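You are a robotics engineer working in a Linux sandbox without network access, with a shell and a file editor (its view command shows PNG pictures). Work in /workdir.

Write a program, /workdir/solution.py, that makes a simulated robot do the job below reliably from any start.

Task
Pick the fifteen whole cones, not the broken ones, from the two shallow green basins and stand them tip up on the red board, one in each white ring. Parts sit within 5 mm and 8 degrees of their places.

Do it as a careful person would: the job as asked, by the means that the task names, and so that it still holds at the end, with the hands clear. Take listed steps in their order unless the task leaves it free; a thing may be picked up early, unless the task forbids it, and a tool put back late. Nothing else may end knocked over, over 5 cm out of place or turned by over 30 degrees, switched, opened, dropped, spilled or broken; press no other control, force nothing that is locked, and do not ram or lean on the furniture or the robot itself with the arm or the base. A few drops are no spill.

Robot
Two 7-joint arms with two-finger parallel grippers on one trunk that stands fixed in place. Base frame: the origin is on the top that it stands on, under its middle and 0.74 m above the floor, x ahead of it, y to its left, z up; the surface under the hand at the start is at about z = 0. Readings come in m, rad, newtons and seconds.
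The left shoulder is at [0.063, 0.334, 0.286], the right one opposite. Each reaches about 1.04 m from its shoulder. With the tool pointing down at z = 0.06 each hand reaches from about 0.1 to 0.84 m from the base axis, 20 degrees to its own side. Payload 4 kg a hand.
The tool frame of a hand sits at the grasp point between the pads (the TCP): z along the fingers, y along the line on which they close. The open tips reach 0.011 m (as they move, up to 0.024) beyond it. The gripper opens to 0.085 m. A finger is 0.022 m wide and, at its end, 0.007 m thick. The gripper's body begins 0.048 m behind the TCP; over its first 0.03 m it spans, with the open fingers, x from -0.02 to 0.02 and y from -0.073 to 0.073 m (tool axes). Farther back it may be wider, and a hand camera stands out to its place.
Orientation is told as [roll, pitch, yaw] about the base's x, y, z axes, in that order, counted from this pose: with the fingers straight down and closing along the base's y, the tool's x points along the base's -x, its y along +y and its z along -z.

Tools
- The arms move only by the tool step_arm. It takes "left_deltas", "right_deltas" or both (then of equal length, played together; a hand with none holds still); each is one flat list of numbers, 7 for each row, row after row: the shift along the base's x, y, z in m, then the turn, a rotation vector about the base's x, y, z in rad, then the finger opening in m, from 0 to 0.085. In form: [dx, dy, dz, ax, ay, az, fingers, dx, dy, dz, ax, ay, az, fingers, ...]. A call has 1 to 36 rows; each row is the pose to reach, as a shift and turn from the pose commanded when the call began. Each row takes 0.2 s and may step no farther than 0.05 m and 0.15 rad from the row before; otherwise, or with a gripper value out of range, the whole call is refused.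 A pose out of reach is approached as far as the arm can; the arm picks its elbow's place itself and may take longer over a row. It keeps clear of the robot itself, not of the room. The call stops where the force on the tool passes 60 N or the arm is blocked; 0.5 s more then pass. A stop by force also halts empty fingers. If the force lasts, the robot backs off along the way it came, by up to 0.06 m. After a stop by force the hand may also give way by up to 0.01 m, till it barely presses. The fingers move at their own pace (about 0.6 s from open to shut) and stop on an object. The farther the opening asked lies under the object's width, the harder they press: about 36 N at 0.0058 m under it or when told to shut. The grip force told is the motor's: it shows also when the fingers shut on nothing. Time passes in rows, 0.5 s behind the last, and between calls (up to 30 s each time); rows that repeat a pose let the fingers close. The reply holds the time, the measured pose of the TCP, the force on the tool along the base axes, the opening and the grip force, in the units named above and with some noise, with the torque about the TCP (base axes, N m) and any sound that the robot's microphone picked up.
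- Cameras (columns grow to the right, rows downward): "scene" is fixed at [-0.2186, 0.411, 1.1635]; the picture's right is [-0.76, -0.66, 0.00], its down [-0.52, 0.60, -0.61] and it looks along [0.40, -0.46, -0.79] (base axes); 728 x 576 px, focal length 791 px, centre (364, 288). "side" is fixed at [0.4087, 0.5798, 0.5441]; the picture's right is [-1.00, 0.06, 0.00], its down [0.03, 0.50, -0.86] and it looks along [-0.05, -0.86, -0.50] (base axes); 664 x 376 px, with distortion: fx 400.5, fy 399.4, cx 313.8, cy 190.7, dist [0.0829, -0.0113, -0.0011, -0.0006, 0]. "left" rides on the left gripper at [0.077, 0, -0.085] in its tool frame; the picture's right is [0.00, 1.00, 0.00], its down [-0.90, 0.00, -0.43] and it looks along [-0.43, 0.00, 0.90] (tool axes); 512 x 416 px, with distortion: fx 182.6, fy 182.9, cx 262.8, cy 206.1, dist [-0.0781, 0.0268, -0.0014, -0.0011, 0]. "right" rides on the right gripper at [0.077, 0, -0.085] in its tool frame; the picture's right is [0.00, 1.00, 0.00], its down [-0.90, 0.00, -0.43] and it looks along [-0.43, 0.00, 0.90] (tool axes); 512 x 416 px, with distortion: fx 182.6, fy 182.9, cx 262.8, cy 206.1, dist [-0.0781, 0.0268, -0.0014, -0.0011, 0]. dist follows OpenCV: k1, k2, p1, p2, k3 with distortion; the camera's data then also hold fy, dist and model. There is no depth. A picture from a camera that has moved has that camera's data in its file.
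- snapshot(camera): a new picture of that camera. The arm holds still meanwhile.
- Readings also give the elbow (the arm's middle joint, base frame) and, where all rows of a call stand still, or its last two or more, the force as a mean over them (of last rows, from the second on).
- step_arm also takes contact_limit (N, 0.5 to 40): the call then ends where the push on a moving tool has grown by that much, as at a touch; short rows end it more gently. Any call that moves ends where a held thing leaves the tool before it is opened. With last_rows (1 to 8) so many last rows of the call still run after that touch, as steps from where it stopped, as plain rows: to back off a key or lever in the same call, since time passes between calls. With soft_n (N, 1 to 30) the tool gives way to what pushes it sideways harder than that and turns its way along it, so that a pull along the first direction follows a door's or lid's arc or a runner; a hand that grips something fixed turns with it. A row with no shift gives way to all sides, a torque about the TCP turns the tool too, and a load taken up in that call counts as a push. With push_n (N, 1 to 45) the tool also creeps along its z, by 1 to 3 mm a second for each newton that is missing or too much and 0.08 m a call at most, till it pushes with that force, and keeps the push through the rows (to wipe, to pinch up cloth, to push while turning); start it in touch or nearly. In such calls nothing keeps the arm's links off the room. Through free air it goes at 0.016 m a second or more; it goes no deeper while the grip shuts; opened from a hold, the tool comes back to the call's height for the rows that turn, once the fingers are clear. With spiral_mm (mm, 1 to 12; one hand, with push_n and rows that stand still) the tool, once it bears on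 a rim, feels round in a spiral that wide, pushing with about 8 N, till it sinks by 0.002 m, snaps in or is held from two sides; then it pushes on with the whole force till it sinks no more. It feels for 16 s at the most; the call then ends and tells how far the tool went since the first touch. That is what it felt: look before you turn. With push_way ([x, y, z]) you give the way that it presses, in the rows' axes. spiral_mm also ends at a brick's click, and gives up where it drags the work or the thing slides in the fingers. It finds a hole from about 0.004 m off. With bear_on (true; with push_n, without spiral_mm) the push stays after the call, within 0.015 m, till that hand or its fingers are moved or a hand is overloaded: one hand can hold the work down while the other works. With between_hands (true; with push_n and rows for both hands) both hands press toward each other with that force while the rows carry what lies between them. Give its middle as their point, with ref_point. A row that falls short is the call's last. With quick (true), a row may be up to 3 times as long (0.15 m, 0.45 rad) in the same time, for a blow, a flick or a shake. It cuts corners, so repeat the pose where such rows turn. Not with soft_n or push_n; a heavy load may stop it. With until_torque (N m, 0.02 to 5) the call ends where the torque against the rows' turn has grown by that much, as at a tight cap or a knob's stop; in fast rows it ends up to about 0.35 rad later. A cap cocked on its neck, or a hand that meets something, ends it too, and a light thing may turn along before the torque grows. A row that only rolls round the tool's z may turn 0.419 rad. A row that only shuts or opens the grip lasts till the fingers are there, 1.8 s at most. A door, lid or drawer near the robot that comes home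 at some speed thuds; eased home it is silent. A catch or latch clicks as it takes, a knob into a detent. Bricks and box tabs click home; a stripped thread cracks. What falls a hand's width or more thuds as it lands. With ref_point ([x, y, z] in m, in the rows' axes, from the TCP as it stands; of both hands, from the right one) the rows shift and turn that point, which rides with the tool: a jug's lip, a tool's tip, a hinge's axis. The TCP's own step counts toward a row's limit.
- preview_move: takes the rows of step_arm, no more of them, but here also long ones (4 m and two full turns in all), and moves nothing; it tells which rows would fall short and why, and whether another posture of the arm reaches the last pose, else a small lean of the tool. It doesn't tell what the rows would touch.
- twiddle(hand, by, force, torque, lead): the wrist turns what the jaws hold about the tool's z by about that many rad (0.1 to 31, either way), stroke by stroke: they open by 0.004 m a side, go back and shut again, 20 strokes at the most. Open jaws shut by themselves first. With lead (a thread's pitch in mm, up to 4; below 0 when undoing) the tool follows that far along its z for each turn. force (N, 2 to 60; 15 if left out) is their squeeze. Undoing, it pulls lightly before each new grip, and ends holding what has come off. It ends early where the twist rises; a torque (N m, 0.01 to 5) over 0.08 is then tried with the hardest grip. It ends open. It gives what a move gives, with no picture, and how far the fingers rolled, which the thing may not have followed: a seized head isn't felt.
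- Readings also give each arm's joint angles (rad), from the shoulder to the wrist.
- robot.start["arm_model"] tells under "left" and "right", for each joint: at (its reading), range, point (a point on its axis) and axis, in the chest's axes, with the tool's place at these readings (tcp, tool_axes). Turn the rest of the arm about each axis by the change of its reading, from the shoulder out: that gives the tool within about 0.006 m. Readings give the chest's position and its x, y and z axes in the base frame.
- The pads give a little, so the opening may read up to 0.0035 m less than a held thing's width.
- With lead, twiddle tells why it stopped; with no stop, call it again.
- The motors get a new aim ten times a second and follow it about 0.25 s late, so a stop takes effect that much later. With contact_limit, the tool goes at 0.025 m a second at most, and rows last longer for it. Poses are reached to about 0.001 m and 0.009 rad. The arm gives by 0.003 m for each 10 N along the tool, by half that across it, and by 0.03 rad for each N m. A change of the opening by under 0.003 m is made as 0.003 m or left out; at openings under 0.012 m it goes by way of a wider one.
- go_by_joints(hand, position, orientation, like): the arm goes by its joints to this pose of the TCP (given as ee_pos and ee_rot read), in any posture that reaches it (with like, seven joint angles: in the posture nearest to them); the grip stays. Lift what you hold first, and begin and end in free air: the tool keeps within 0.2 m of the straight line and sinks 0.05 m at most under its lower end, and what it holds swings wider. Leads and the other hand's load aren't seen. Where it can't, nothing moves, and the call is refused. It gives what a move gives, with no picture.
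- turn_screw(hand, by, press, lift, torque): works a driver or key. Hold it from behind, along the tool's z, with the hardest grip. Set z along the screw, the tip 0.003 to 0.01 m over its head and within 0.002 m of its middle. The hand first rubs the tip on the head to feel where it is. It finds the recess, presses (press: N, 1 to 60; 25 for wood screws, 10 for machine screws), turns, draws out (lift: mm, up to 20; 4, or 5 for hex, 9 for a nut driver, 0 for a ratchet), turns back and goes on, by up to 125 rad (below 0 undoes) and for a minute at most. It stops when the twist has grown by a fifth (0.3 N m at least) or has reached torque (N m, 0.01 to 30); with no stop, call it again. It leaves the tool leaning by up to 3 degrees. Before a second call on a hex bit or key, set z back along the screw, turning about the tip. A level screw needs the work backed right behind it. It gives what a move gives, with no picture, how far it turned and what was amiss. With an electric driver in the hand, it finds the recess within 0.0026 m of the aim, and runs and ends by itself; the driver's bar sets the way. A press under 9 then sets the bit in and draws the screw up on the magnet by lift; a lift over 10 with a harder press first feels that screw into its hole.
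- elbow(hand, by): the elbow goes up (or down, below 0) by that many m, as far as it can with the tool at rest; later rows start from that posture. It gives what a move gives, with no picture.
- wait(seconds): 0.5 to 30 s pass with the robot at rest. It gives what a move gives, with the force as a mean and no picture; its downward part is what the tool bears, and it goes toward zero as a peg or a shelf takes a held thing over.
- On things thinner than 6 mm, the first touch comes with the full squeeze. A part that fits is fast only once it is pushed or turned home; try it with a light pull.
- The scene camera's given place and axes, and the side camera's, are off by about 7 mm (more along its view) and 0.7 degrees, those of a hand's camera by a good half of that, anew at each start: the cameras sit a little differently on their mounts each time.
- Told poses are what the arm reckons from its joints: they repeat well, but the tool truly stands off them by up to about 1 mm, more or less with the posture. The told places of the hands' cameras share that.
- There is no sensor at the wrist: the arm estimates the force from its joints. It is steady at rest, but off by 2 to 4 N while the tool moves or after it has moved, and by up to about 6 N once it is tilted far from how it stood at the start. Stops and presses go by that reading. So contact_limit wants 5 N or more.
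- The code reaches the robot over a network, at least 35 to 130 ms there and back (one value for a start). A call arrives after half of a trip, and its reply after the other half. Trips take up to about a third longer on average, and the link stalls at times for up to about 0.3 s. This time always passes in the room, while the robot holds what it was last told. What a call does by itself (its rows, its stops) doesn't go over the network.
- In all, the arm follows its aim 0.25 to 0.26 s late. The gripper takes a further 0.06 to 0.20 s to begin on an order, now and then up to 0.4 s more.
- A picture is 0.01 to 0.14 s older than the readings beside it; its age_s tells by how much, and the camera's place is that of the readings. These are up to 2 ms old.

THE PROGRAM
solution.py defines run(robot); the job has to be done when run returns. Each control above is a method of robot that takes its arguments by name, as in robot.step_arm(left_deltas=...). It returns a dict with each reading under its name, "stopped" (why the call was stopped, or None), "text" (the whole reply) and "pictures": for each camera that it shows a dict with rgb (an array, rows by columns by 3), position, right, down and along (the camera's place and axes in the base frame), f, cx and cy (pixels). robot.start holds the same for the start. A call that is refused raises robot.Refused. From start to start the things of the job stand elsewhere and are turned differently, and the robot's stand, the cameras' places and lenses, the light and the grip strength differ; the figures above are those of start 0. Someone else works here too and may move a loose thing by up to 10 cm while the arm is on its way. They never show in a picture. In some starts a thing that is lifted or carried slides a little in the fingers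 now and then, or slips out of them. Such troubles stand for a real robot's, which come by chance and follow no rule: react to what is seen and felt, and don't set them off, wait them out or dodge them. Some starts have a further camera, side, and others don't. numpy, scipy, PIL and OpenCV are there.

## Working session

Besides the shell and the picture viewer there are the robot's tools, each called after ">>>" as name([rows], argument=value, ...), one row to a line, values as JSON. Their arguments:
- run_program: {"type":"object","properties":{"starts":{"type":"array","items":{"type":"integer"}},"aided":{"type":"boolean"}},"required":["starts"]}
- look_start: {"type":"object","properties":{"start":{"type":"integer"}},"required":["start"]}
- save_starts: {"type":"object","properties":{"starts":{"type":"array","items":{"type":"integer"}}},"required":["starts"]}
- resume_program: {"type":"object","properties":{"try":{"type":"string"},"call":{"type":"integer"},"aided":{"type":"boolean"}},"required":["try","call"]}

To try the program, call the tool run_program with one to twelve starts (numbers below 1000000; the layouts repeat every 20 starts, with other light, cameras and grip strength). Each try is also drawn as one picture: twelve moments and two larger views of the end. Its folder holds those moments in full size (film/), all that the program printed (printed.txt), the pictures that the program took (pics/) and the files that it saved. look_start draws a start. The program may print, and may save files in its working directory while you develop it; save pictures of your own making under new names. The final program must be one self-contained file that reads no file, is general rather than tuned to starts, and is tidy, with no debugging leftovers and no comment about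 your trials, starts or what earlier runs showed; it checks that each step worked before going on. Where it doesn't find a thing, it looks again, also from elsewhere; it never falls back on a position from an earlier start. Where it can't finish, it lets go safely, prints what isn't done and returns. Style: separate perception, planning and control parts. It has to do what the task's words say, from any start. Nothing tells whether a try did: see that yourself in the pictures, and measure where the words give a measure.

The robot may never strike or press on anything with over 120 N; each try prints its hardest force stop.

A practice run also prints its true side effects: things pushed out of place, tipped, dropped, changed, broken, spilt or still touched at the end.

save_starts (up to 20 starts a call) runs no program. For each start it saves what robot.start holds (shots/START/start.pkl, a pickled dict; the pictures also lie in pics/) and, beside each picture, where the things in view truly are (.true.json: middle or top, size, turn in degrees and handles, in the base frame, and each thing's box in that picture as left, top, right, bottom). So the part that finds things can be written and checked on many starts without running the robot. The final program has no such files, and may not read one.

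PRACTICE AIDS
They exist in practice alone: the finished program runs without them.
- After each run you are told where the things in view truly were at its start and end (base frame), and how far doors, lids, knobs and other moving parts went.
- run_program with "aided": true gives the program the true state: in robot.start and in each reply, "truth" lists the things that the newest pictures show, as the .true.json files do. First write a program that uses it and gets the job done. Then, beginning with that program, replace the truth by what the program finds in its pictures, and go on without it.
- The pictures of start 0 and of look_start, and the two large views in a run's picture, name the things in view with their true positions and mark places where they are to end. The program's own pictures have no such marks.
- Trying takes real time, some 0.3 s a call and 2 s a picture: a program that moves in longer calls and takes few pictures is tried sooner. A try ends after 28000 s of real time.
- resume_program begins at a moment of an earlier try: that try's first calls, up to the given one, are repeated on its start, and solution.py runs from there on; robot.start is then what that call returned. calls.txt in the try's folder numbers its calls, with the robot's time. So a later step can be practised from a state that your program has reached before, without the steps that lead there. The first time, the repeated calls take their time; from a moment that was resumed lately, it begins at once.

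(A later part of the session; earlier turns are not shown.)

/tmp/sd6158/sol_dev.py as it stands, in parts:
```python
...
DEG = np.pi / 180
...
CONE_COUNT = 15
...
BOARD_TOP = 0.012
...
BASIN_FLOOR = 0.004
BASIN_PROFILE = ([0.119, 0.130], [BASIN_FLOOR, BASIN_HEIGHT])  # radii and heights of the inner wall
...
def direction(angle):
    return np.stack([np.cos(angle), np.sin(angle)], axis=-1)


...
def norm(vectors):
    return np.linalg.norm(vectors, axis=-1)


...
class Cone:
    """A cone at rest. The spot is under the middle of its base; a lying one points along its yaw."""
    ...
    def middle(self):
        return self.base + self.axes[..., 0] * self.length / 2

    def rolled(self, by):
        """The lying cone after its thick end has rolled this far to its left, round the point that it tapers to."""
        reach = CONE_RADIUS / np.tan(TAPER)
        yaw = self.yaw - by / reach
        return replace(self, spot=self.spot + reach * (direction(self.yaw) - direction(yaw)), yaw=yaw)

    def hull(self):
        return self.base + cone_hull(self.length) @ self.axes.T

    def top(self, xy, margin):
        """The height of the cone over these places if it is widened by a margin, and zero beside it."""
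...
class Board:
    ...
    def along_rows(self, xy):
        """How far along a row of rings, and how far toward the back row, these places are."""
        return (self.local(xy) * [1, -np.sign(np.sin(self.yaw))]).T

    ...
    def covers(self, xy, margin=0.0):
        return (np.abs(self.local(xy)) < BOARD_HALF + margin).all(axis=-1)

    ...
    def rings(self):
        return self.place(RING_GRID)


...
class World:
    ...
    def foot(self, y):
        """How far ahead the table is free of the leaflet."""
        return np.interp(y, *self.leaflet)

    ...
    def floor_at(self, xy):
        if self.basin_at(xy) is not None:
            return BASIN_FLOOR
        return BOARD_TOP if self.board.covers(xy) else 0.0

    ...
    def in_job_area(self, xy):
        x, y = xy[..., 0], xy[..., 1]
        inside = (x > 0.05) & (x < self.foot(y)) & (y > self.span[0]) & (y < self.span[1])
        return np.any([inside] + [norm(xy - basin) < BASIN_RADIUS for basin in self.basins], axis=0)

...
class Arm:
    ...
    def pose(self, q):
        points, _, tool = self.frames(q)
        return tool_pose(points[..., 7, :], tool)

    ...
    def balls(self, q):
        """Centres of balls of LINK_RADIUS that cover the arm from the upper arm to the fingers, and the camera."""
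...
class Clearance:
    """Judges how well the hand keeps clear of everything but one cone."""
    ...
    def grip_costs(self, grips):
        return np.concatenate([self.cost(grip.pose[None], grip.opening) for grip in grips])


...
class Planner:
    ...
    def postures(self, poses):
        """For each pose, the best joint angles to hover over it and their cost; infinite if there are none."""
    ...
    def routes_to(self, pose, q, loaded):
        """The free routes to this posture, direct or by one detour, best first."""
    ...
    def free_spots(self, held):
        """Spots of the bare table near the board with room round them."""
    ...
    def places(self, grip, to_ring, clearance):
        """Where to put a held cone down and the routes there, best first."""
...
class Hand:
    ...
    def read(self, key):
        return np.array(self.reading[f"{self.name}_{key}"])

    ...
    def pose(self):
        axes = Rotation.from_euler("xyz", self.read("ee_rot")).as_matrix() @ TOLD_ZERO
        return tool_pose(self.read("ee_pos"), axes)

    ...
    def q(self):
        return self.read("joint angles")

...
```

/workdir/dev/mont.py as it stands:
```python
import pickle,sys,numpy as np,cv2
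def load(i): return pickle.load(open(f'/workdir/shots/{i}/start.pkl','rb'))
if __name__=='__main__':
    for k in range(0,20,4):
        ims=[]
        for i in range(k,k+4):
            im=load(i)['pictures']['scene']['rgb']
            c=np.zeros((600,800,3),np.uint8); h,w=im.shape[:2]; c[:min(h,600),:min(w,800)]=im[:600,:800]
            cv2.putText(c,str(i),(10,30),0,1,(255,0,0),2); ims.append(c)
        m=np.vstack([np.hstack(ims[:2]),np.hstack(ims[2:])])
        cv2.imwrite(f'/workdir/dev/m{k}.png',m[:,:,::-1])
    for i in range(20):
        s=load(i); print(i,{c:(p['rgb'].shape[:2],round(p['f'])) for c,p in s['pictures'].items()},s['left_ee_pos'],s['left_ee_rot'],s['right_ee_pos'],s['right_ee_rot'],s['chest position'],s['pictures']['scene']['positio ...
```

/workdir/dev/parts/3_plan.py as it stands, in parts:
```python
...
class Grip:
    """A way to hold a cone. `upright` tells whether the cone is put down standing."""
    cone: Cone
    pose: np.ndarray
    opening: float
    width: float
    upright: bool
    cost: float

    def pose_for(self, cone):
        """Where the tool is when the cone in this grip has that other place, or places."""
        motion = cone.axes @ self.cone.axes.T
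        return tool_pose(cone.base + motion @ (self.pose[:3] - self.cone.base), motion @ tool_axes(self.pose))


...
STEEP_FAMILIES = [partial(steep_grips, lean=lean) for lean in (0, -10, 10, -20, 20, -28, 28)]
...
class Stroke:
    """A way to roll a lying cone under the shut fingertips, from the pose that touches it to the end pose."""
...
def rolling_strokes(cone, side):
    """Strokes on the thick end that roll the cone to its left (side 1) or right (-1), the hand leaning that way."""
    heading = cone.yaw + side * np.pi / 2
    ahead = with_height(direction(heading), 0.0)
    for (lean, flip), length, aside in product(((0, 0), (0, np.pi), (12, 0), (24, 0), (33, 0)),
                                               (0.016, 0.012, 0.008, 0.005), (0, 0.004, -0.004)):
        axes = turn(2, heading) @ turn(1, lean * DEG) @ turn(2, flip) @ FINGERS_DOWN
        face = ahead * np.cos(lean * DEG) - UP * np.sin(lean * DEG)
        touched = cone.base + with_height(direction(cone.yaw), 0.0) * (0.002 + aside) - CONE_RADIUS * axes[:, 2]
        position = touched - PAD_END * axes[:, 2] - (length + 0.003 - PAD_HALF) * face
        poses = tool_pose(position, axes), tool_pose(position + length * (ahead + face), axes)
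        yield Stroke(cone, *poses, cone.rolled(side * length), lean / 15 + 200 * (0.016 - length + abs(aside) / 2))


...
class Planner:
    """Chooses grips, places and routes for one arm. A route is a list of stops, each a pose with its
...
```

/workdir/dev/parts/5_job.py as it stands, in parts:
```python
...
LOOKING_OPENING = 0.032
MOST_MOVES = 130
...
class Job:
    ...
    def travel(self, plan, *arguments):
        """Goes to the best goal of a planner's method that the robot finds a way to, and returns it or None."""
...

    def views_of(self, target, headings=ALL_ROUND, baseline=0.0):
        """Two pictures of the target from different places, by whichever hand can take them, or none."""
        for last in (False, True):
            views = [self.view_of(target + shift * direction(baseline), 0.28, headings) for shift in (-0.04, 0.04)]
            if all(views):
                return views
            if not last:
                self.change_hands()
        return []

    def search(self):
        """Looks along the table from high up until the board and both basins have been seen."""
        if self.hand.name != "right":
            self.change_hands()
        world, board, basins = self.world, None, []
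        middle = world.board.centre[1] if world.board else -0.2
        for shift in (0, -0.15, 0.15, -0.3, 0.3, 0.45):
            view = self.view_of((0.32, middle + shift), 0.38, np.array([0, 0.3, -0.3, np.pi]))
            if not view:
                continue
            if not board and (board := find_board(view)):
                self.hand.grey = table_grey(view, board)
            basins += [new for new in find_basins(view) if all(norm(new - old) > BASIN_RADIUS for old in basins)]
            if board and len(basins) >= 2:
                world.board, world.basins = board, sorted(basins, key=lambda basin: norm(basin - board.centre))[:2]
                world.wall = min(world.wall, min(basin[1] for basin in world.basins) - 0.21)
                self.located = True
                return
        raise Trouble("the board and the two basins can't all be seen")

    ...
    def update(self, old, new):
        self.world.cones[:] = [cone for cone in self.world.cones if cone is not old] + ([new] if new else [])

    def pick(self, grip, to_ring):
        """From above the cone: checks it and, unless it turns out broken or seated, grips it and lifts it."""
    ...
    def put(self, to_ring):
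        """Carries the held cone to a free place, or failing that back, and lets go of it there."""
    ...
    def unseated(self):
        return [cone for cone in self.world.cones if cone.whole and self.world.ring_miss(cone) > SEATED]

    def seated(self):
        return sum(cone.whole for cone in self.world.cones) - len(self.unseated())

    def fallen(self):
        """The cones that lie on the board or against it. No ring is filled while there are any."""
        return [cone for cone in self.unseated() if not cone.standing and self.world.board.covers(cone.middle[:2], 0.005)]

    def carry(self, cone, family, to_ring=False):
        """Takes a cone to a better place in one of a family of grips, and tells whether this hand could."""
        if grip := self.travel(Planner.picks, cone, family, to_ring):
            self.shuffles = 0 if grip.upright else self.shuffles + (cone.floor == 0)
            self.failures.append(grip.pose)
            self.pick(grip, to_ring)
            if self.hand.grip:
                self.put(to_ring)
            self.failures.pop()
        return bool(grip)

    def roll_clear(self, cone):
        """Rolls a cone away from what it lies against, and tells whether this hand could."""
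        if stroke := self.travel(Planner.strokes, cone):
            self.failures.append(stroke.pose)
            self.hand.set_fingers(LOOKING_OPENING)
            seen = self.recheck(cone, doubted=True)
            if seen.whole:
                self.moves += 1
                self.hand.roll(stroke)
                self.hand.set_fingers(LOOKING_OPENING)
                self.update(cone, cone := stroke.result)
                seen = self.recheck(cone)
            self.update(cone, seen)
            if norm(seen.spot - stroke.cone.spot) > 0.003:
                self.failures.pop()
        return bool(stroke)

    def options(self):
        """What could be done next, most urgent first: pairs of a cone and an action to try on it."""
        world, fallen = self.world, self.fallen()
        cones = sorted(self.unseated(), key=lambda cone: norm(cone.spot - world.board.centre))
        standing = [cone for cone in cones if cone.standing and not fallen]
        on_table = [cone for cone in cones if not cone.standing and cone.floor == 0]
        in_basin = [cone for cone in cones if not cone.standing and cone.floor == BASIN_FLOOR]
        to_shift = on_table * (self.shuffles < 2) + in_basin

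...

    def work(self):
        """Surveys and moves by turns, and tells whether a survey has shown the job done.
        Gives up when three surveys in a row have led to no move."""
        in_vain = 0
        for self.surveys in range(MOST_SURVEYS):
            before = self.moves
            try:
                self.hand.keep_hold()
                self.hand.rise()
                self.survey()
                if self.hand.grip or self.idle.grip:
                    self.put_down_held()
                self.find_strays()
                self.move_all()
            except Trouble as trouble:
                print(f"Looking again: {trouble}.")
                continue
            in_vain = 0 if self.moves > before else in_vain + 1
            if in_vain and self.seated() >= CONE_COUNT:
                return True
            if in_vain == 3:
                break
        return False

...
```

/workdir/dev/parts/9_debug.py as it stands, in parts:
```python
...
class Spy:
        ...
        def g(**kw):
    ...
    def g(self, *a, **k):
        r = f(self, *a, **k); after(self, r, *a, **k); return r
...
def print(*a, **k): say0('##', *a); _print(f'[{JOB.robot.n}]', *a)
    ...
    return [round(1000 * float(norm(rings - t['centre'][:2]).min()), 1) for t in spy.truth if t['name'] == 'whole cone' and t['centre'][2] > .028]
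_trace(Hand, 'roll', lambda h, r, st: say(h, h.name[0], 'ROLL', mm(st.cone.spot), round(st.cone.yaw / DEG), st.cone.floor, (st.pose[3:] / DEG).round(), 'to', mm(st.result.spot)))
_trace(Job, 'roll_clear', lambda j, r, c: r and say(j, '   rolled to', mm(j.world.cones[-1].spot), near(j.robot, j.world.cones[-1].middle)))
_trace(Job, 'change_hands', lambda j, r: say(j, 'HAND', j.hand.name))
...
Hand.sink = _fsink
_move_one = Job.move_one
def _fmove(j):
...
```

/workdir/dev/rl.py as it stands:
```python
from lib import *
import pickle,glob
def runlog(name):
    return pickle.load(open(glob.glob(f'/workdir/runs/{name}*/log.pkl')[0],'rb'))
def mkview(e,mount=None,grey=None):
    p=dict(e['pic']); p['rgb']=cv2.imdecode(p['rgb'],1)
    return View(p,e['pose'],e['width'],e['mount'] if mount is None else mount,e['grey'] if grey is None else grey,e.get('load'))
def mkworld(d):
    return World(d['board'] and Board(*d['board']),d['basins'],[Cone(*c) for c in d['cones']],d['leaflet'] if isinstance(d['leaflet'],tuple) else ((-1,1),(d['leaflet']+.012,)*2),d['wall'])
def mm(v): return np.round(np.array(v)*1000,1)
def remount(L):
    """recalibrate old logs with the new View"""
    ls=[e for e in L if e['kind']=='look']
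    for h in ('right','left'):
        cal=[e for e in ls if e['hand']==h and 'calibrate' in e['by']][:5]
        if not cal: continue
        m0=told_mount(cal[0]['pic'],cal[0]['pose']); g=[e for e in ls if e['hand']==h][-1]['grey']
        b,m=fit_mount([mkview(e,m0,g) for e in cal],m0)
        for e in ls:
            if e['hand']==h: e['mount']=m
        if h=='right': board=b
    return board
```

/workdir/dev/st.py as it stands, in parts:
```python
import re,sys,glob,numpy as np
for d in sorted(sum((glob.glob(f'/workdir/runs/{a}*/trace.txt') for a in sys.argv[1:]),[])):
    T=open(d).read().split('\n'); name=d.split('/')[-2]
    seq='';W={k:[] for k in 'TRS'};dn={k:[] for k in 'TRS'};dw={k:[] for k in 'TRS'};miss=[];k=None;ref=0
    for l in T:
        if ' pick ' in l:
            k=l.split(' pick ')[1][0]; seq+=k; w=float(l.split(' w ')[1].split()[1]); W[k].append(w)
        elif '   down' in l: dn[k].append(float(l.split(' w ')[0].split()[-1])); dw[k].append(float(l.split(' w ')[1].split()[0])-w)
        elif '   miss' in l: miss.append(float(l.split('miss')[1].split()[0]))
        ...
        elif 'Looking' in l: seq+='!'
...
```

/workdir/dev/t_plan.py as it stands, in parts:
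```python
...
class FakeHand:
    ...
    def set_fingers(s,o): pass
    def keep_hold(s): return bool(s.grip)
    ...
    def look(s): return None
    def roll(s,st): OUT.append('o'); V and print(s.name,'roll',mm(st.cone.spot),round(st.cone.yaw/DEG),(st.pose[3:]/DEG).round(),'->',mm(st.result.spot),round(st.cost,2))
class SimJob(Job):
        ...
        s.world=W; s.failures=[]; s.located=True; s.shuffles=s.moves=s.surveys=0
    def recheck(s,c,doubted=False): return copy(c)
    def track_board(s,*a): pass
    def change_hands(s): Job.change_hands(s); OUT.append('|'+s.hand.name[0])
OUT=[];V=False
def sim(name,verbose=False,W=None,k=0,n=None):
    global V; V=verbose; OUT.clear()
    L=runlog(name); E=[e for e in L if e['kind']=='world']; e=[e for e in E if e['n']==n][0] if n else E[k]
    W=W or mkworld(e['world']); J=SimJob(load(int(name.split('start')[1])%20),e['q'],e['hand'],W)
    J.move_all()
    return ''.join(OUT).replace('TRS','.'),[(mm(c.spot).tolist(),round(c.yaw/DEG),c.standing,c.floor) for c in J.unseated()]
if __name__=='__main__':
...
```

>>> run_program(starts=[61], aided=true)

```text
start 61: the program ran to its end; ended at 1419 s after 589 calls; force stops 0; side effects: none; picture: runs/018_start61/film.png
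truly, at the start (base frame, m): whole cone middle [0.303, 0.389, 0.01], turned -78.0 degrees; whole cone middle [0.277, 0.272, 0.01], turned -108.0 degrees; whole cone middle [0.345, 0.284, 0.01], turned -2.0 degrees; whole cone middle [0.355, 0.231, 0.01], turned 12.0 degrees; whole cone middle [0.36, 0.344, 0.01], turned 127.0 degrees; whole cone middle [0.365, 0.406, 0.01], turned -10.0 degrees; whole cone middle [0.418, 0.355, 0.01], turned -93.0 degrees; whole cone middle [0.417, 0.279, 0.01], turned 48.0 degrees; whole cone middle [0.235, -0.233, 0.01], turned -16.0 degrees; whole cone middle [0.226, -0.289, 0.01], turned -168.0 degrees; whole cone middle [0.313, -0.352, 0.01], turned 82.0 degrees; whole cone middle [0.3, -0.276, 0.01], turned 108.0 degrees; whole cone middle [0.38, -0.264, 0.01], turned 173.0 degrees; whole cone middle [0.285, -0.198, 0.01], turned -64.0 degrees; whole cone middle [0.363, -0.326, 0.01], turned 106.0 degrees; shallow basin middle [0.34, 0.32, 0.021], turned 96.0 degrees
truly, at the end (base frame, m): whole cone middle [0.305, -0.039, 0.033], turned -74.0 degrees; whole cone middle [0.384, 0.0, 0.033], turned 100.0 degrees; whole cone middle [0.386, 0.041, 0.033], turned 105.0 degrees; whole cone middle [0.385, -0.04, 0.033], turned 103.0 degrees; whole cone middle [0.345, 0.121, 0.033], turned -13.0 degrees; whole cone middle [0.306, 0.12, 0.033], turned 15.0 degrees; whole cone middle [0.345, 0.081, 0.033], turned -30.0 degrees; whole cone middle [0.385, 0.12, 0.033], turned -44.0 degrees; whole cone middle [0.346, -0.039, 0.033], turned 105.0 degrees; whole cone middle [0.305, 0.041, 0.033], turned -87.0 degrees; whole cone middle [0.306, 0.081, 0.033], turned -29.0 degrees; whole cone middle [0.345, 0.001, 0.033], turned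 -104.0 degrees; whole cone middle [0.345, 0.04, 0.033], turned 134.0 degrees; whole cone middle [0.385, 0.08, 0.033], turned 134.0 degrees; whole cone middle [0.306, 0.001, 0.033], turned 137.0 degrees; broken cone middle [0.263, -0.342, 0.012], turned 84.0 degrees
[529] Looking again: a cone isn't where it should be.
[589] Done: all 15 whole cones stand in their rings.
[589] real 1071 cpu 94 robot 1419.2 moves 46
```

```bash
cd /workdir; python3 dev/st.py 018; grep -n -B8 -A14 "Looking" runs/018_start61/trace.txt | cut -c1-200; tail -4 runs/018_start61/trace.txt | cut -c1-250
```

```text
018_start61 |r@..............!@.@ ref 0 miss (0.3, 1.4) wR (14.9, 15.8) dw [0.0, -0.3, -16.5] down [(-0.5, 0.6), (0.3, 2.8), (-0.8, 3.9)]
96-[492 1211s]    down [473.9 -37. ] [105.  -0.  28.] 0.6 w 19.1 5.5 [-1.  -1.3  4.2]
97-[501 1232s] r pick R [481.  -61.6] [105.   0. -58.] w 15.2 14.9 5.6 err [ 1.  -1.6  0.1] w tilt 99
98-[505 1246s]    down [475.1 -21.5] [105.  -0.  41.] 2.8 w 14.9 21.2 [-0.2 -2.   0.2]
99-[512 1258s] r pick S [479.4 -41.2] [45.  0. -0.] w 16.3 16.5 20.6 err [-0.6 -1.2  0. ] w tilt 0
100-[517 1268s]    down [305.2  79.9] [90.  0. -0.] -0.3 w 16.5 21.0 [-0.3 -1.6  2.9]
101-[520 1270s]    miss 1.1 err [ 0.5 -1.   0. ] w tilt 0
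102-[525 1289s]    down [382.4 396.4] [-100.    0.   24.] 1.2 w 0.0 11.5 [-1.2 -0.5  4.2]
103-[527 1293s] r ROLL [385.4 402.3] 170 0.004 [-100.    0.   24.] to [380.7 387.1]
104:## Looking again: a cone isn't where it should be.
105-[541 1312s] survey [345.   39.6] 90.1 [[341.1, 319.9], [301.7, -275.1]] [578.3 548.3] whole 15 broken 3 standing 14 [1.0, 0.3, 0.7, 1.4, 1.6, 0.9, 1.1, 0.9, 1.0, 0.7, 1.2, 1.0, 1.4, 2.1]
106-[546 1328s] r pick T [360.2 387.5] [-15.  11.  -0.] w 19.0 19.1 6.4 err [ 0.2  0.5 -0.9] w tilt 99
107-[549 1340s]    down [501.8  44.3] [-58.  11.  -0.] -0.4 w 19.1 5.7 [-0.8 -1.3  4.1]
108-[557 1354s] r pick R [497.1  60.5] [-63.   0. -58.] w 15.2 15.8 20.7 err [-0.9  0.5 -0.9] w tilt 99
109-[561 1368s]    down [469.6  23.1] [-60.   0.  41.] 0.5 w 15.8 20.6 [ 0.4 -2.1  7.8]
110-[568 1380s] r pick S [460.6  37.6] [-0. -0.  0.] w 16.3 17.2 20.4 err [-0.4 -0.4  0. ] w tilt 0
111-[573 1390s]    down [304.9 119.6] [30. -0.  0.] -0.8 w 17.2 20.6 [ 0.8 -2.5  2.8]
112-[576 1394s]    miss 1.0 err [ 0.2 -1.2  0. ] w tilt 0
113-[588 1412s] survey [345.1  39.9] 90.1 [[341.1, 319.7], [302.3, -274.6]] [583.3 543.3] whole 15 broken 3 standing 15 [0.7, 1.3, 1.7, 0.9, 0.8, 1.5, 1.2, 1.3, 0.7, 0.5, 0.8, 0.5, 0.9, 1.2, 0.6]
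114-## Done: all 15 whole cones stand in their rings.
115-## real 1071 cpu 94 robot 1419.2 moves 46
[576 1394s]    miss 1.0 err [ 0.2 -1.2  0. ] w tilt 0
[588 1412s] survey [345.1  39.9] 90.1 [[341.1, 319.7], [302.3, -274.6]] [583.3 543.3] whole 15 broken 3 standing 15 [0.7, 1.3, 1.7, 0.9, 0.8, 1.5, 1.2, 1.3, 0.7, 0.5, 0.8, 0.5, 0.9, 1.2, 0.6]
## Done: all 15 whole cones stand in their rings.
## real 1071 cpu 94 robot 1419.2 moves 46
```

```bash
cd /workdir/dev; cat > t3.py <<'E'
from rl import *
import sys
# show what each roll did
for name in sys.argv[1:]:
  for d in sorted(glob.glob(f'/workdir/runs/{name}*/log.pkl')):
    L=pickle.load(open(d,'rb')); ims=[]
    for i,e in enumerate(L):
        if e['kind']=='step_arm' and e['kw'].get('contact_limit')==18:
            h='left' if 'left_deltas' in e['kw'] else 'right'
            a=[x for x in L[:i] if x['kind']=='look'][-1]; b=[x for x in L[i:] if x['kind']=='look'][0]
            prev=[x for x in L[:i] if x['kind']=='step_arm'][-1]['reply']; p=np.array(prev[h+'_ee_pos'])
            near=lambda x:min((t for t in x['truth'] if t['name']=='whole cone'),key=lambda t:norm(t['centre'][:2]-p[:2]))
            print(d.split('/')[-2],e['n'],'from',mm(p),prev[h+'_wrist_force'],'to',mm(e['reply'][h+'_ee_pos']-p),e['reply'][h+'_wrist_force'],e['reply']['stopped'],'cone',mm(near(a)['centre']),'moved',mm(np.array(near(b)['centre'])-near(a)['centre']))
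E
python3 t3.py 018
```

```text
018_start61 526 from [382.9 397.   48.4] [-1.2, -0.5, 4.2] to [ -5.8 -30.4  -7. ] [-1.8, -1.3, 5.5] None cone [365. 406.  11.] moved [ -5. -19.   0.]
```

```bash
cd /workdir/dev; python3 - <<'E'
p='parts/3_plan.py'; s=open(p).read()
s=s.replace('''    cone: Cone
    pose: np.ndarray
    end: np.ndarray
    result: Cone
    cost: float
''','''    pose: np.ndarray
    end: np.ndarray
    cost: float
''')
s=s.replace("yield Stroke(cone, *poses, cone.rolled(side * length), lean / 15","yield Stroke(*poses, lean / 15")
open(p,'w').write(s)
p='parts/5_job.py'; s=open(p).read()
a=s.index("    def fallen(self)"); b=s.index("    def work(self)")
s=s[:a]+'''    def fallen(self):
        """The cones that lie on the board or against it. They are cleared away before all else."""
        lying = [cone for cone in self.unseated() if not cone.standing]
        return [cone for cone in lying if self.world.board.covers(cone.middle[:2], 0.005)]

    def setbacks(self, cone):
        return sum(norm(pose[:2] - cone.spot) < 0.04 for pose in self.failures)

    def options(self):
        """What could be carried next, most urgent first: a cone, a family of grips, and if it is to go to a ring."""
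        world, fallen = self.world, self.fallen()

        def crowding(cone):
            return min(norm(cone.spot - lying.spot) for lying in fallen)

        if fallen:
            on_board = [cone for cone in world.cones if cone.standing and cone.floor == BOARD_TOP]
            in_the_way = sorted((cone for cone in on_board if crowding(cone) < 0.08), key=crowding)
            groups = [(fallen, [shifting_grips, crowded_grips], False), (in_the_way, STEEP_FAMILIES, False)]
        else:
            cones = sorted(self.unseated(), key=lambda cone: norm(cone.spot - world.board.centre))
            on_table = [cone for cone in cones if not cone.standing and cone.floor == 0]
            in_basin = [cone for cone in cones if not cone.standing and cone.floor == BASIN_FLOOR]
            to_shift = on_table * (self.shuffles < 2) + in_basin
            groups = [([cone for cone in cones if cone.standing], STEEP_FAMILIES, True),
                      (on_table, [raising_grips], False),
                      (to_shift, [shifting_grips], False), (to_shift, [crowded_grips], False)]
        options = [(cone, family, to_ring) for group, families, to_ring in groups
                   for cone in group for family in families]
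        return sorted(options, key=lambda option: self.setbacks(option[0]) // 2)

    def carry_one(self):
        """Brings one cone a step nearer its ring, and tells whether this hand could."""
        for cone, family, to_ring in self.options():
            if grip := self.travel(Planner.picks, cone, family, to_ring):
                self.shuffles = 0 if grip.upright else self.shuffles + (cone.floor == 0)
                self.failures.append(grip.pose)
                self.pick(grip, to_ring)
                if self.hand.grip:
                    self.put(to_ring)
                self.failures.pop()
                return True
        return False

    def roll_one(self):
        """Rolls one cone away from what it lies against, and tells whether this hand could."""
        lying = self.fallen() or [cone for cone in self.unseated() if not cone.standing]
        for cone in sorted(lying, key=self.setbacks):
            if stroke := self.travel(Planner.strokes, cone):
                self.failures.append(stroke.pose)
                self.hand.set_fingers(LOOKING_OPENING)
                if self.recheck(cone, doubted=True).whole:
                    self.moves += 1
                    self.hand.roll(stroke)
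                    self.hand.set_fingers(LOOKING_OPENING)
                return True
        return False

    def by_either_hand(self, attempt):
        if attempt():
            return True
        self.change_hands()
        return attempt()

    def put_down_held(self):
        if self.idle.grip:
            self.change_hands()
        if self.hand.keep_hold():
            self.moves += 1
            self.put(self.hand.grip.cone.standing and not self.fallen())

    def move_all(self):
        """Carries cones for as long as either hand can. If some are left then, rolls one of them clear."""
        while self.unseated() and self.seated() < CONE_COUNT and self.moves < MOST_MOVES:
            if not self.by_either_hand(self.carry_one):
                self.by_either_hand(self.roll_one)
                return

'''+s[b:]
a=s.index("    def views_of"); b=s.index("    def search")
print(s[a:b])
open(p,'w').write(s)
p='parts/9_debug.py'; s=open(p).read()
s=s.replace("mm(st.cone.spot), round(st.cone.yaw / DEG), st.cone.floor, (st.pose[3:] / DEG).round(), 'to', mm(st.result.spot)))","mm(st.pose[:2]), (st.pose[3:] / DEG).round(), 'by', mm(st.end[:2] - st.pose[:2])))")
s='\n'.join(l for l in s.split('\n') if "'roll_clear'" not in l)
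s=s.replace("Job.move_one","Job.carry_one")
open(p,'w').write(s)
p='t_plan.py'; s=open(p).read()
s=s.replace("""V and print(s.name,'roll',mm(st.cone.spot),round(st.cone.yaw/DEG),(st.pose[3:]/DEG).round(),'->',mm(st.result.spot),round(st.cost,2))""","""V and print(s.name,'roll',mm(st.pose[:2]),(st.pose[3:]/DEG).round(),round(st.cost,2)); s.stroke=st""")
s=s.replace("    def recheck(s,c,doubted=False): return copy(c)","""    def recheck(s,c,doubted=False): s.last=c; return copy(c)
    def roll_one(s):
        r=Job.roll_one(s)
        if r:
            st=s.hand.stroke; d=(st.end-st.pose)[:2]; c=s.last
            s.update(c,c.rolled(K*norm(d)*np.sign(d@direction(c.yaw+np.pi/2))))
        return r""")
s=s.replace("OUT=[];V=False","OUT=[];V=False;K=.6")
s=s.replace("    J.move_all()\n","    for _ in range(12):\n        m=J.moves; J.move_all()\n        if m==J.moves: break\n")
open(p,'w').write(s)
E
export OMP_NUM_THREADS=1; (timeout 500 python3 t_plan.py -1 017_start47 017_start48 016_start45 > o1.txt 2>&1 &); timeout 500 python3 t_plan.py -1 017_start49 017_start60 > o2.txt 2>&1; sleep 10; cat o1.txt o2.txt
```

```text
    def views_of(self, target, headings=ALL_ROUND, baseline=0.0):
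        """Two pictures of the target from different places, by whichever hand can take them, or none."""
        for last in (False, True):
            views = [self.view_of(target + shift * direction(baseline), 0.28, headings) for shift in (-0.04, 0.04)]
            if all(views):
                return views
            if not last:
                self.change_hands()
        return []


017_start47 ('|ro.|loRS|ro.', []) 14
017_start48 ('.', []) 2
016_start45 ('.', []) 2
017_start49 ('|loTTT|r.|lo.|ro.|loTTT|r.', []) 35
017_start60 ('|ro.', []) 5
```

```bash
cd /workdir/dev; cat > t_mc.py <<'E'
from t_plan import *
import t_plan
def collides(c,W):
    P=np.vstack([c.hull(),(c.hull()[:20]+c.hull()[20:])/2]); xy=P[:,:2]
    if c.floor==0:
        if W.board.covers(xy).any(): return 'board'
        for b in W.basins:
            if (norm(xy-b)<np.interp(P[:,2],[0,.040,.041],[.123,.134,.1405])).any(): return 'basin'
        if (xy[:,0]>W.foot(xy[:,1])+P[:,2]/2.5).any(): return 'leaf'
    elif c.floor==BASIN_FLOOR:
        b=min(W.basins,key=lambda b:norm(b-c.spot))
        if (norm(xy-b)>np.interp(P[:,2],*BASIN_PROFILE)).any(): return 'wall'
    elif not W.board.covers(c.spot) : return 'off'
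    for o in W.cones:
        if norm(o.spot-c.spot)<.09 and (o.top(xy,.0003)>P[:,2]).any(): return 'cone'
rng=np.random.default_rng(int(sys.argv[1])); t0=time.time(); names=sys.argv[2:]
while time.time()-t0<540:
    name=names[rng.integers(len(names))]; L=runlog(name); e=[e for e in L if e['kind']=='world'][0]
    for rep in range(6):
        W=mkworld(e['world']); k=rng.integers(0,15)
        al,bk=W.board.along_rows(W.board.rings); R=W.board.rings[np.argsort(10*al-150*bk)][:k]
        W.cones=[c for c in W.cones if not c.whole]+[Cone(r,BOARD_TOP,True) for r in R]
        while True:
            xy=np.array([rng.uniform(.15,.58),W.board.centre[1]+rng.uniform(-.42,.42)])
            c=Cone(xy,W.floor_at(xy),False,rng.uniform(-np.pi,np.pi))
            if W.in_job_area(xy) and not collides(c,W): break
        side=rng.choice([-1,1]); hit=None
        for i in range(rng.integers(0,150)):
            if hit:=collides(c.rolled(side*.001),W): break
            c=c.rolled(side*.001)
        if hit=='off' or not W.in_job_area(c.middle[:2]): continue
        W.cones.append(c); J=SimJob(load(int(name.split('start')[1])%20),e['q'],e['hand'],W); OUT.clear(); t=time.time()
        for _ in range(8):
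            m=J.moves; J.move_all()
            if m==J.moves: break
        print('FAIL' if J.unseated() else 'ok',name,k,hit,c.floor,mm(c.spot).tolist(),round(c.yaw/DEG),'rel',mm(c.spot-W.board.centre).tolist(),'foot',round(1000*(W.foot(c.spot[1])-c.spot[0])),'basin',round(1000*min(norm(c.spot-b) for b in W.basins)),''.join(OUT),round(time.time()-t),flush=True)
        if time.time()-t0>540: break
E
export OMP_NUM_THREADS=1; N="014_start31 014_start32 014_start33 014_start34 014_start37 014_start38 014_start39 014_start42 014_start43 014_start44 016_start45 016_start46 017_start47 017_start48 017_start49 017_start60 018_start61"; (timeout 575 python3 t_mc.py 1 $N > o1.txt 2>&1 &); timeout 575 python3 t_mc.py 2 $N > o2.txt 2>&1; cat o1.txt o2.txt | awk '{print $1,$4,$5}' | sort | uniq -c; grep -h -v ^ok o1.txt o2.txt
```

```text
     20 FAIL None 0.0
      3 FAIL None 0.012
     25 FAIL basin 0.0
      3 FAIL cone 0.0
      1 FAIL cone 0.012
     10 FAIL leaf 0.0
    206 ok None 0.0
     21 ok None 0.012
      3 ok basin 0.0
     10 ok board 0.0
     34 ok cone 0.0
     12 ok cone 0.012
     22 ok leaf 0.0
FAIL 014_start43 14 None 0.0 [249.4, -140.3] 187 rel [-96.4, 169.7] foot 284 basin 135 |l|r 2
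FAIL 017_start48 10 None 0.0 [239.3, -256.5] -168 rel [-55.8, 153.4] foot 246 basin 166 |lTT|r|lTT|r|lTT|r|lTT|r|lTT|r|lTT|r|lTT|r|lTT|r|l 25
FAIL 017_start48 4 leaf 0.0 [478.4, -491.1] -98 rel [183.2, -81.2] foot 7 basin 304 |l|r 2
FAIL 014_start37 10 cone 0.0 [156.2, 20.8] -151 rel [-138.7, 280.3] foot 342 basin 146 |l|r 2
FAIL 014_start32 6 basin 0.0 [424.1, -621.1] 64 rel [78.8, -311.3] foot 124 basin 135 |l|r 2
FAIL 016_start45 14 cone 0.012 [382.2, -319.1] -134 rel [37.0, -59.4] foot 132 basin 285 SSSSSSS|l|r|l|r 19
FAIL 017_start60 8 leaf 0.0 [553.9, -682.3] -128 rel [210.4, -422.3] foot 5 basin 303 |l|r 2
FAIL 014_start37 8 leaf 0.0 [495.2, 115.6] 152 rel [200.3, 375.2] foot 3 basin 206 |l|r 2
FAIL 014_start37 2 None 0.0 [172.9, -537.3] 101 rel [-122.0, -277.7] foot 325 basin 136 |l|r 2
FAIL 014_start44 5 basin 0.0 [458.4, 17.5] -77 rel [113.1, 377.3] foot 72 basin 136 |l|r 2
FAIL 014_start34 5 cone 0.0 [479.2, -492.1] 107 rel [184.8, -231.7] foot 37 basin 176 |l|r 2
FAIL 014_start34 12 basin 0.0 [285.3, -75.0] -166 rel [-9.0, 185.4] foot 231 basin 134 |l|r 2
FAIL 014_start31 3 basin 0.0 [256.0, -470.9] -156 rel [-88.8, -161.3] foot 288 basin 136 |l|r 2
FAIL 018_start61 14 None 0.012 [385.7, 142.3] 99 rel [40.8, 102.7] foot 171 basin 183 |l|r 0
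FAIL 018_start61 10 None 0.0 [379.6, 503.1] -125 rel [34.7, 463.5] foot 169 basin 188 |l|r 2
FAIL 018_start61 7 None 0.012 [306.8, -58.1] -68 rel [-38.1, -97.7] foot 262 basin 217 |l|r 0
FAIL 014_start44 3 None 0.0 [412.2, 115.7] -20 rel [67.0, 475.6] foot 118 basin 173 |l|r 2
FAIL 014_start44 2 leaf 0.0 [524.1, -516.8] -111 rel [178.9, -156.9] foot 6 basin 282 |l|r 2
FAIL 014_start44 2 leaf 0.0 [526.9, -379.6] 148 rel [181.7, -19.8] foot 3 basin 370 |l|r 2
FAIL 014_start37 3 leaf 0.0 [492.6, 118.9] -119 rel [197.7, 378.5] foot 6 basin 204 |l|r 2
FAIL 014_start37 10 basin 0.0 [405.9, 144.6] -47 rel [111.0, 404.2] foot 92 basin 136 |l|r 2
FAIL 014_start43 6 basin 0.0 [417.8, -609.1] -31 rel [72.1, -299.1] foot 115 basin 130 |l|r 2
FAIL 017_start48 8 basin 0.0 [416.2, -126.8] 40 rel [121.1, 283.1] foot 69 basin 134 |l|r 2
FAIL 017_start48 10 basin 0.0 [161.9, -705.7] -173 rel [-133.3, -295.8] foot 323 basin 128 |l|r 2
FAIL 017_start48 8 leaf 0.0 [482.2, -202.2] 155 rel [187.0, 207.7] foot 3 basin 223 |l|r 2
FAIL 017_start48 10 None 0.0 [460.8, -5.5] 107 rel [165.6, 404.4] foot 24 basin 197 |loTT|r|lTT|r|lTT|r|lTT|r|lTT|r|lTT|r|lTT|r|l 23
FAIL 017_start48 12 leaf 0.0 [477.8, -130.3] -100 rel [182.6, 279.6] foot 7 basin 195 |l|r 2
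FAIL 014_start37 9 cone 0.0 [458.5, -525.1] 86 rel [163.6, -265.6] foot 40 basin 173 |l|r 2
FAIL 014_start37 3 basin 0.0 [421.7, 116.6] -74 rel [126.8, 376.2] foot 77 basin 136 |l|r 2
FAIL 016_start45 14 leaf 0.0 [511.6, 131.6] 154 rel [166.3, 391.3] foot 3 basin 253 |l|r 2
FAIL 014_start44 13 basin 0.0 [397.4, -159.1] 28 rel [52.2, 200.7] foot 133 basin 136 |l|r 2
FAIL 014_start42 12 None 0.0 [176.4, -303.1] 65 rel [-168.1, -243.1] foot 377 basin 145 |l|r 2
FAIL 017_start49 8 basin 0.0 [403.6, -716.5] -93 rel [58.6, -306.7] foot 164 basin 136 |l|r 2
FAIL 014_start34 8 None 0.012 [286.1, -328.9] -100 rel [-8.2, -68.5] foot 230 basin 243 SSSS|l|r|l|r 13
FAIL 014_start34 10 basin 0.0 [371.6, -66.7] 19 rel [77.3, 193.8] foot 144 basin 136 |l|r 2
FAIL 014_start34 7 None 0.0 [433.9, -677.8] -124 rel [139.5, -417.4] foot 82 basin 156 |l|r 2
FAIL 014_start31 2 basin 0.0 [398.3, -16.9] 36 rel [53.5, 292.7] foot 146 basin 132 |l|r 2
FAIL 014_start38 4 basin 0.0 [395.2, 40.2] 35 rel [100.6, 300.6] foot 101 basin 132 |l|r 2
FAIL 014_start38 8 basin 0.0 [371.0, -24.4] -131 rel [76.4, 236.1] foot 125 basin 136 |l|r 2
FAIL 016_start45 10 None 0.0 [353.8, 210.3] 236 rel [8.6, 470.1] foot 161 basin 191 |l|r 2
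FAIL 014_start31 3 basin 0.0 [257.0, -148.4] 17 rel [-87.8, 161.2] foot 287 basin 137 |l|r 2
FAIL 014_start38 0 basin 0.0 [200.8, -57.4] -59 rel [-93.8, 203.0] foot 295 basin 134 |l|r 2
FAIL 014_start38 5 None 0.0 [492.1, 160.0] 157 rel [197.5, 420.4] foot 4 basin 248 |l|r 2
FAIL 017_start60 1 basin 0.0 [401.3, -550.7] 280 rel [57.7, -290.7] foot 158 basin 136 |l|r 2
FAIL 014_start38 7 basin 0.0 [271.3, -487.6] 84 rel [-23.3, -227.2] foot 225 basin 133 |l|r 2
FAIL 014_start34 11 basin 0.0 [186.1, -547.1] -79 rel [-108.3, -286.7] foot 330 basin 137 |l|r 2
FAIL 014_start34 5 None 0.0 [152.4, 9.6] -92 rel [-141.9, 270.0] foot 364 basin 168 |l|r 2
FAIL 017_start49 0 None 0.0 [332.4, -849.5] -36 rel [-12.7, -439.6] foot 236 basin 131 |l|r 1
FAIL 017_start49 11 None 0.0 [293.9, -206.3] -110 rel [-51.1, 203.5] foot 274 basin 133 |l|r 2
FAIL 014_start33 10 None 0.0 [248.7, -488.1] 120 rel [-96.8, -228.8] foot 292 basin 142 |l|r 2
FAIL 014_start33 14 None 0.0 [49.0, -88.2] 28 rel [-296.5, 171.2] foot 492 basin 263 |l|r 2
FAIL 014_start33 14 None 0.0 [525.2, -673.3] 79 rel [179.7, -413.9] foot 16 basin 195 |l|r 2
FAIL 014_start38 10 None 0.0 [414.9, 30.2] 113 rel [120.3, 290.6] foot 81 basin 153 |l|r 2
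FAIL 014_start37 9 leaf 0.0 [495.0, -410.3] -152 rel [200.1, -150.7] foot 3 basin 266 |l|r 2
FAIL 017_start48 10 None 0.0 [431.2, -149.9] -67 rel [136.0, 260.0] foot 54 basin 155 |l|r 2
FAIL 018_start61 4 basin 0.0 [322.2, 184.6] -6 rel [-22.7, 145.0] foot 232 basin 136 |l|r 2
FAIL 017_start48 5 basin 0.0 [194.9, -198.4] 131 rel [-100.2, 211.5] foot 290 basin 136 |l|r 2
FAIL 017_start48 2 None 0.0 [173.5, -229.0] 82 rel [-121.6, 180.9] foot 311 basin 173 |lTT|r|lTT|r|lTT|r|lTT|r|lTT|r|lTT|r|lTT|r|lTT|r|l 22
FAIL 017_start60 12 None 0.0 [156.1, -466.1] 5 rel [-187.5, -206.1] foot 403 basin 160 |l|r 2
FAIL 017_start60 5 basin 0.0 [379.1, -49.8] 72 rel [35.6, 210.2] foot 180 basin 142 |l|r 2
FAIL 017_start60 10 basin 0.0 [167.7, -488.9] -134 rel [-175.8, -228.9] foot 391 basin 135 |l|r 2
FAIL 016_start45 5 basin 0.0 [197.5, -490.6] -184 rel [-147.7, -230.8] foot 317 basin 132 |l|r 2
```

```bash
cd /workdir/dev; cat > t1.py <<'E'
from t_plan import *
import t_plan
def case(name,k,floor,xy,yaw,rounds=1,v=True):
    L=runlog(name); e=[e for e in L if e['kind']=='world'][0]; W=mkworld(e['world']); t_plan.V=v
    al,bk=W.board.along_rows(W.board.rings); R=W.board.rings[np.argsort(10*al-150*bk)][:k]
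    W.cones=[c for c in W.cones if not c.whole]+[Cone(r,BOARD_TOP,True) for r in R]+[Cone(np.array(xy)/1000,floor,False,yaw*DEG)]
    J=SimJob(load(int(name.split('start')[1])%20),e['q'],e['hand'],W); OUT.clear()
    if v: print(name,mm(W.board.centre),mm(W.basins).tolist(),mm(W.leaflet[1]))
    for _ in range(rounds):
        m=J.moves; J.move_all()
        if m==J.moves: break
    print(name,''.join(OUT),[(mm(c.spot).tolist(),round(c.yaw/DEG),c.standing) for c in J.unseated()],flush=True); return J
if __name__=='__main__':
  case('017_start48',10,0.,[239.3,-256.5],-168)
  case('017_start48',2,0.,[173.5,-229.0],82)
  case('016_start45',14,.012,[382.2,-319.1],-134)
  case('014_start34',8,.012,[286.1,-328.9],-100)
E
OMP_NUM_THREADS=1 python3 t1.py; grep -h -A1 "left the" ../runs/01[2458]*/trace.txt | cut -c1-110 | head -40
```

```text
017_start48 [ 295.1 -409.9] [[288.2, -728.5], [285.8, -96.8]] [484.9 484.9]
left T [ 239.3 -256.5] -168 [-167.   -6.    0.] 1.22
left T [ 200.  -249.9] 180 [-178.  -11.    0.] 0.92
017_start48 |lTT|r|l [([200.0, -249.9], 180, False)]
017_start48 [ 295.1 -409.9] [[288.2, -728.5], [285.8, -96.8]] [484.9 484.9]
left T [ 173.5 -229. ] 82 [-97.   6.  -0.] 0.5
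left T [ 199.3 -255.1] 165 [-14.   6.  -0.] 0.5
017_start48 |lTT|r|l [([200.0, -249.9], 180, False)]
016_start45 [ 345.3 -259.7] [[277.9, 34.8], [287.4, -587.4]] [514.4 514.4]
right S [ 385.2 -299.7] 0 [60.  0. -0.] 0.0
right S [ 345.2 -299.7] 0 [45.  0. -0.] 0.0
right S [ 345.2 -339.7] 0 [-0.  0. -0.] 0.0
right S [ 385.3 -259.7] 0 [15.  0. -0.] 0.0
right S [ 345.3 -259.7] 0 [165.   0. -10.] 0.0
right S [ 305.2 -299.7] 0 [180.   0. -10.] 0.0
right S [ 305.2 -339.7] 0 [180.   0. -10.] 0.0
016_start45 SSSSSSS|l|r [([382.2, -319.1], -134, False), ([440.0, -419.7], 330, True), ([400.0, -99.7], 60, True), ([440.0, -479.7], 0, True), ([360.0, -419.7], 15, True), ([220.0, -139.7], 60, True), ([140.0, -99.7], 60, True), ([220.0, -199.7], 45, True)]
014_start34 [ 294.3 -260.4] [[321.4, -569.5], [313.6, 56.3]] [516. 516.]
right S [ 294.1 -300.4] 0 [-135.    0.  -10.] 0.0
right S [ 333.9 -340.7] 0 [-135.    0.   -0.] 0.0
right S [ 334.1 -300.7] 0 [-135.    0.   -0.] 0.0
right S [ 294.3 -260.4] 0 [-165.    0.  -10.] 0.0
014_start34 SSSS|l|r [([286.1, -328.9], -100, False), ([420.0, -280.4], 15, True), ([420.0, -340.4], 15, True), ([420.0, -220.4], 15, True), ([420.0, -160.4], 60, True)]
[228] STOP step_arm stopped in row 5 (right hand): the held thing left the tool; the commanded pose is now the
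## Looking again: the right hand was stopped on its way (stopped in row 5 (right hand): the held thing left th
[241 508s] survey [344.7 -60.4] 90.1 [[292.5, 233.4], [338.1, -385.9]] 0.562 whole 15 broken 3 standing 6 [75.
--
[218] STOP go_by_joints stopped (right hand): the held thing left the tool; the commanded pose is now the meas
## Looking again: the right hand was stopped on its way (stopped (right hand): the held thing left the tool; t
[231 491s] survey [ 345.2 -360. ] 90.1 [[278.2, -654.2], [334.2, -38.4]] 0.518 whole 15 broken 3 standing 5 [0
--
[423] STOP step_arm stopped in row 6 (right hand): the held thing left the tool; the commanded pose is now the
[424 923s]    down [ 345.6 -280.1] [30.  0.  0.] 4.3 w 14.7 16.3 [-1.8  1.8  2.5]
```

```bash
cd /workdir/dev; cat > t4.py <<'E'
from t1 import *
J=case('017_start48',10,0.,[200,-249.9],180,v=False); W=J.world; c=J.unseated()[0]
for rep in range(2):
    h=J.hand; P=Planner(h.arm,h.q,W,J.idle.arm.balls(J.idle.q)); cl=Clearance(W,c)
    for fam in (raising_grips,shifting_grips):
        G=[g for g in fam(c) if g]; poses=np.array([g.pose for g in G]); q,aw=P.postures(poses); gc=cl.grip_costs(G)
        ok=np.flatnonzero(np.isfinite(aw+gc)); print(h.name,fam.__name__,len(G),'reach',np.isfinite(aw).sum(),'room',np.isfinite(gc).sum(),'both',len(ok),'routes',[len(P.routes_to(poses[i],q[i],False)) for i in ok[:6]])
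        for i in ok[:1]:
            O=copy(P); O.q=q[i]; print('  places',[(mm(t.spot).tolist(),round(t.yaw/DEG)) for t,r in islice(O.places(G[i],False,cl),4)])
    print(len(P.free_spots(c)),mm(P.free_spots(c)).astype(int).tolist())
    J.change_hands()
t=time.time(); Clearance(W); print(time.time()-t)
E
OMP_NUM_THREADS=1 python3 t4.py
```

```text
017_start48 |lTT|r|l [([200.0, -249.9], 180, False)]
left raising_grips 6 reach 6 room 6 both 6 routes [0, 0, 0, 0, 0, 0]
  places [([160.0, -249.9], 0)]
left shifting_grips 104 reach 72 room 28 both 16 routes [7, 7, 7, 7, 7, 7]
  places [([200.0, -249.9], 180), ([199.3, -255.1], 165), ([159.3, -204.7], 195), ([199.3, -275.1], 165)]
80 [[140, -609], [140, -589], [140, -569], [140, -549], [140, -529], [140, -509], [140, -489], [140, -469], [140, -449], [140, -429], [140, -409], [140, -389], [140, -369], [140, -349], [140, -329], [140, -309], [140, -289], [140, -269], [140, -249], [140, -229], [140, -209], [160, -589], [160, -569], [160, -549], [160, -529], [160, -509], [160, -489], [160, -469], [160, -449], [160, -429], [160, -409], [160, -389], [160, -369], [160, -349], [160, -329], [160, -309], [160, -289], [160, -269], [160, -249], [160, -229], [180, -569], [180, -549], [180, -529], [180, -509], [180, -489], [180, -469], [180, -449], [180, -429], [180, -409], [180, -389], [180, -369], [180, -349], [180, -329], [180, -309], [180, -289], [180, -269], [180, -249], [200, -569], [380, -569], [400, -569], [400, -249], [420, -589], [420, -569], [420, -549], [420, -529], [420, -509], [420, -489], [420, -469], [420, -449], [420, -429], [420, -409], [420, -389], [420, -369], [420, -349], [420, -329], [420, -309], [420, -289], [420, -269], [420, -249], [420, -229]]
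right raising_grips 6 reach 0 room 6 both 0 routes []
right shifting_grips 104 reach 8 room 28 both 0 routes []
80 [[140, -609], [140, -589], [140, -569], [140, -549], [140, -529], [140, -509], [140, -489], [140, -469], [140, -449], [140, -429], [140, -409], [140, -389], [140, -369], [140, -349], [140, -329], [140, -309], [140, -289], [140, -269], [140, -249], [140, -229], [140, -209], [160, -589], [160, -569], [160, -549], [160, -529], [160, -509], [160, -489], [160, -469], [160, -449], [160, -429], [160, -409], [160, -389], [160, -369], [160, -349], [160, -329], [160, -309], [160, -289], [160, -269], [160, -249], [160, -229], [180, -569], [180, -549], [180, -529], [180, -509], [180, -489], [180, -469], [180, -449], [180, -429], [180, -409], [180, -389], [180, -369], [180, -349], [180, -329], [180, -309], [180, -289], [180, -269], [180, -249], [200, -569], [380, -569], [400, -569], [400, -249], [420, -589], [420, -569], [420, -549], [420, -529], [420, -509], [420, -489], [420, -469], [420, -449], [420, -429], [420, -409], [420, -389], [420, -369], [420, -349], [420, -329], [420, -309], [420, -289], [420, -269], [420, -249], [420, -229]]
0.0927267074584961
```

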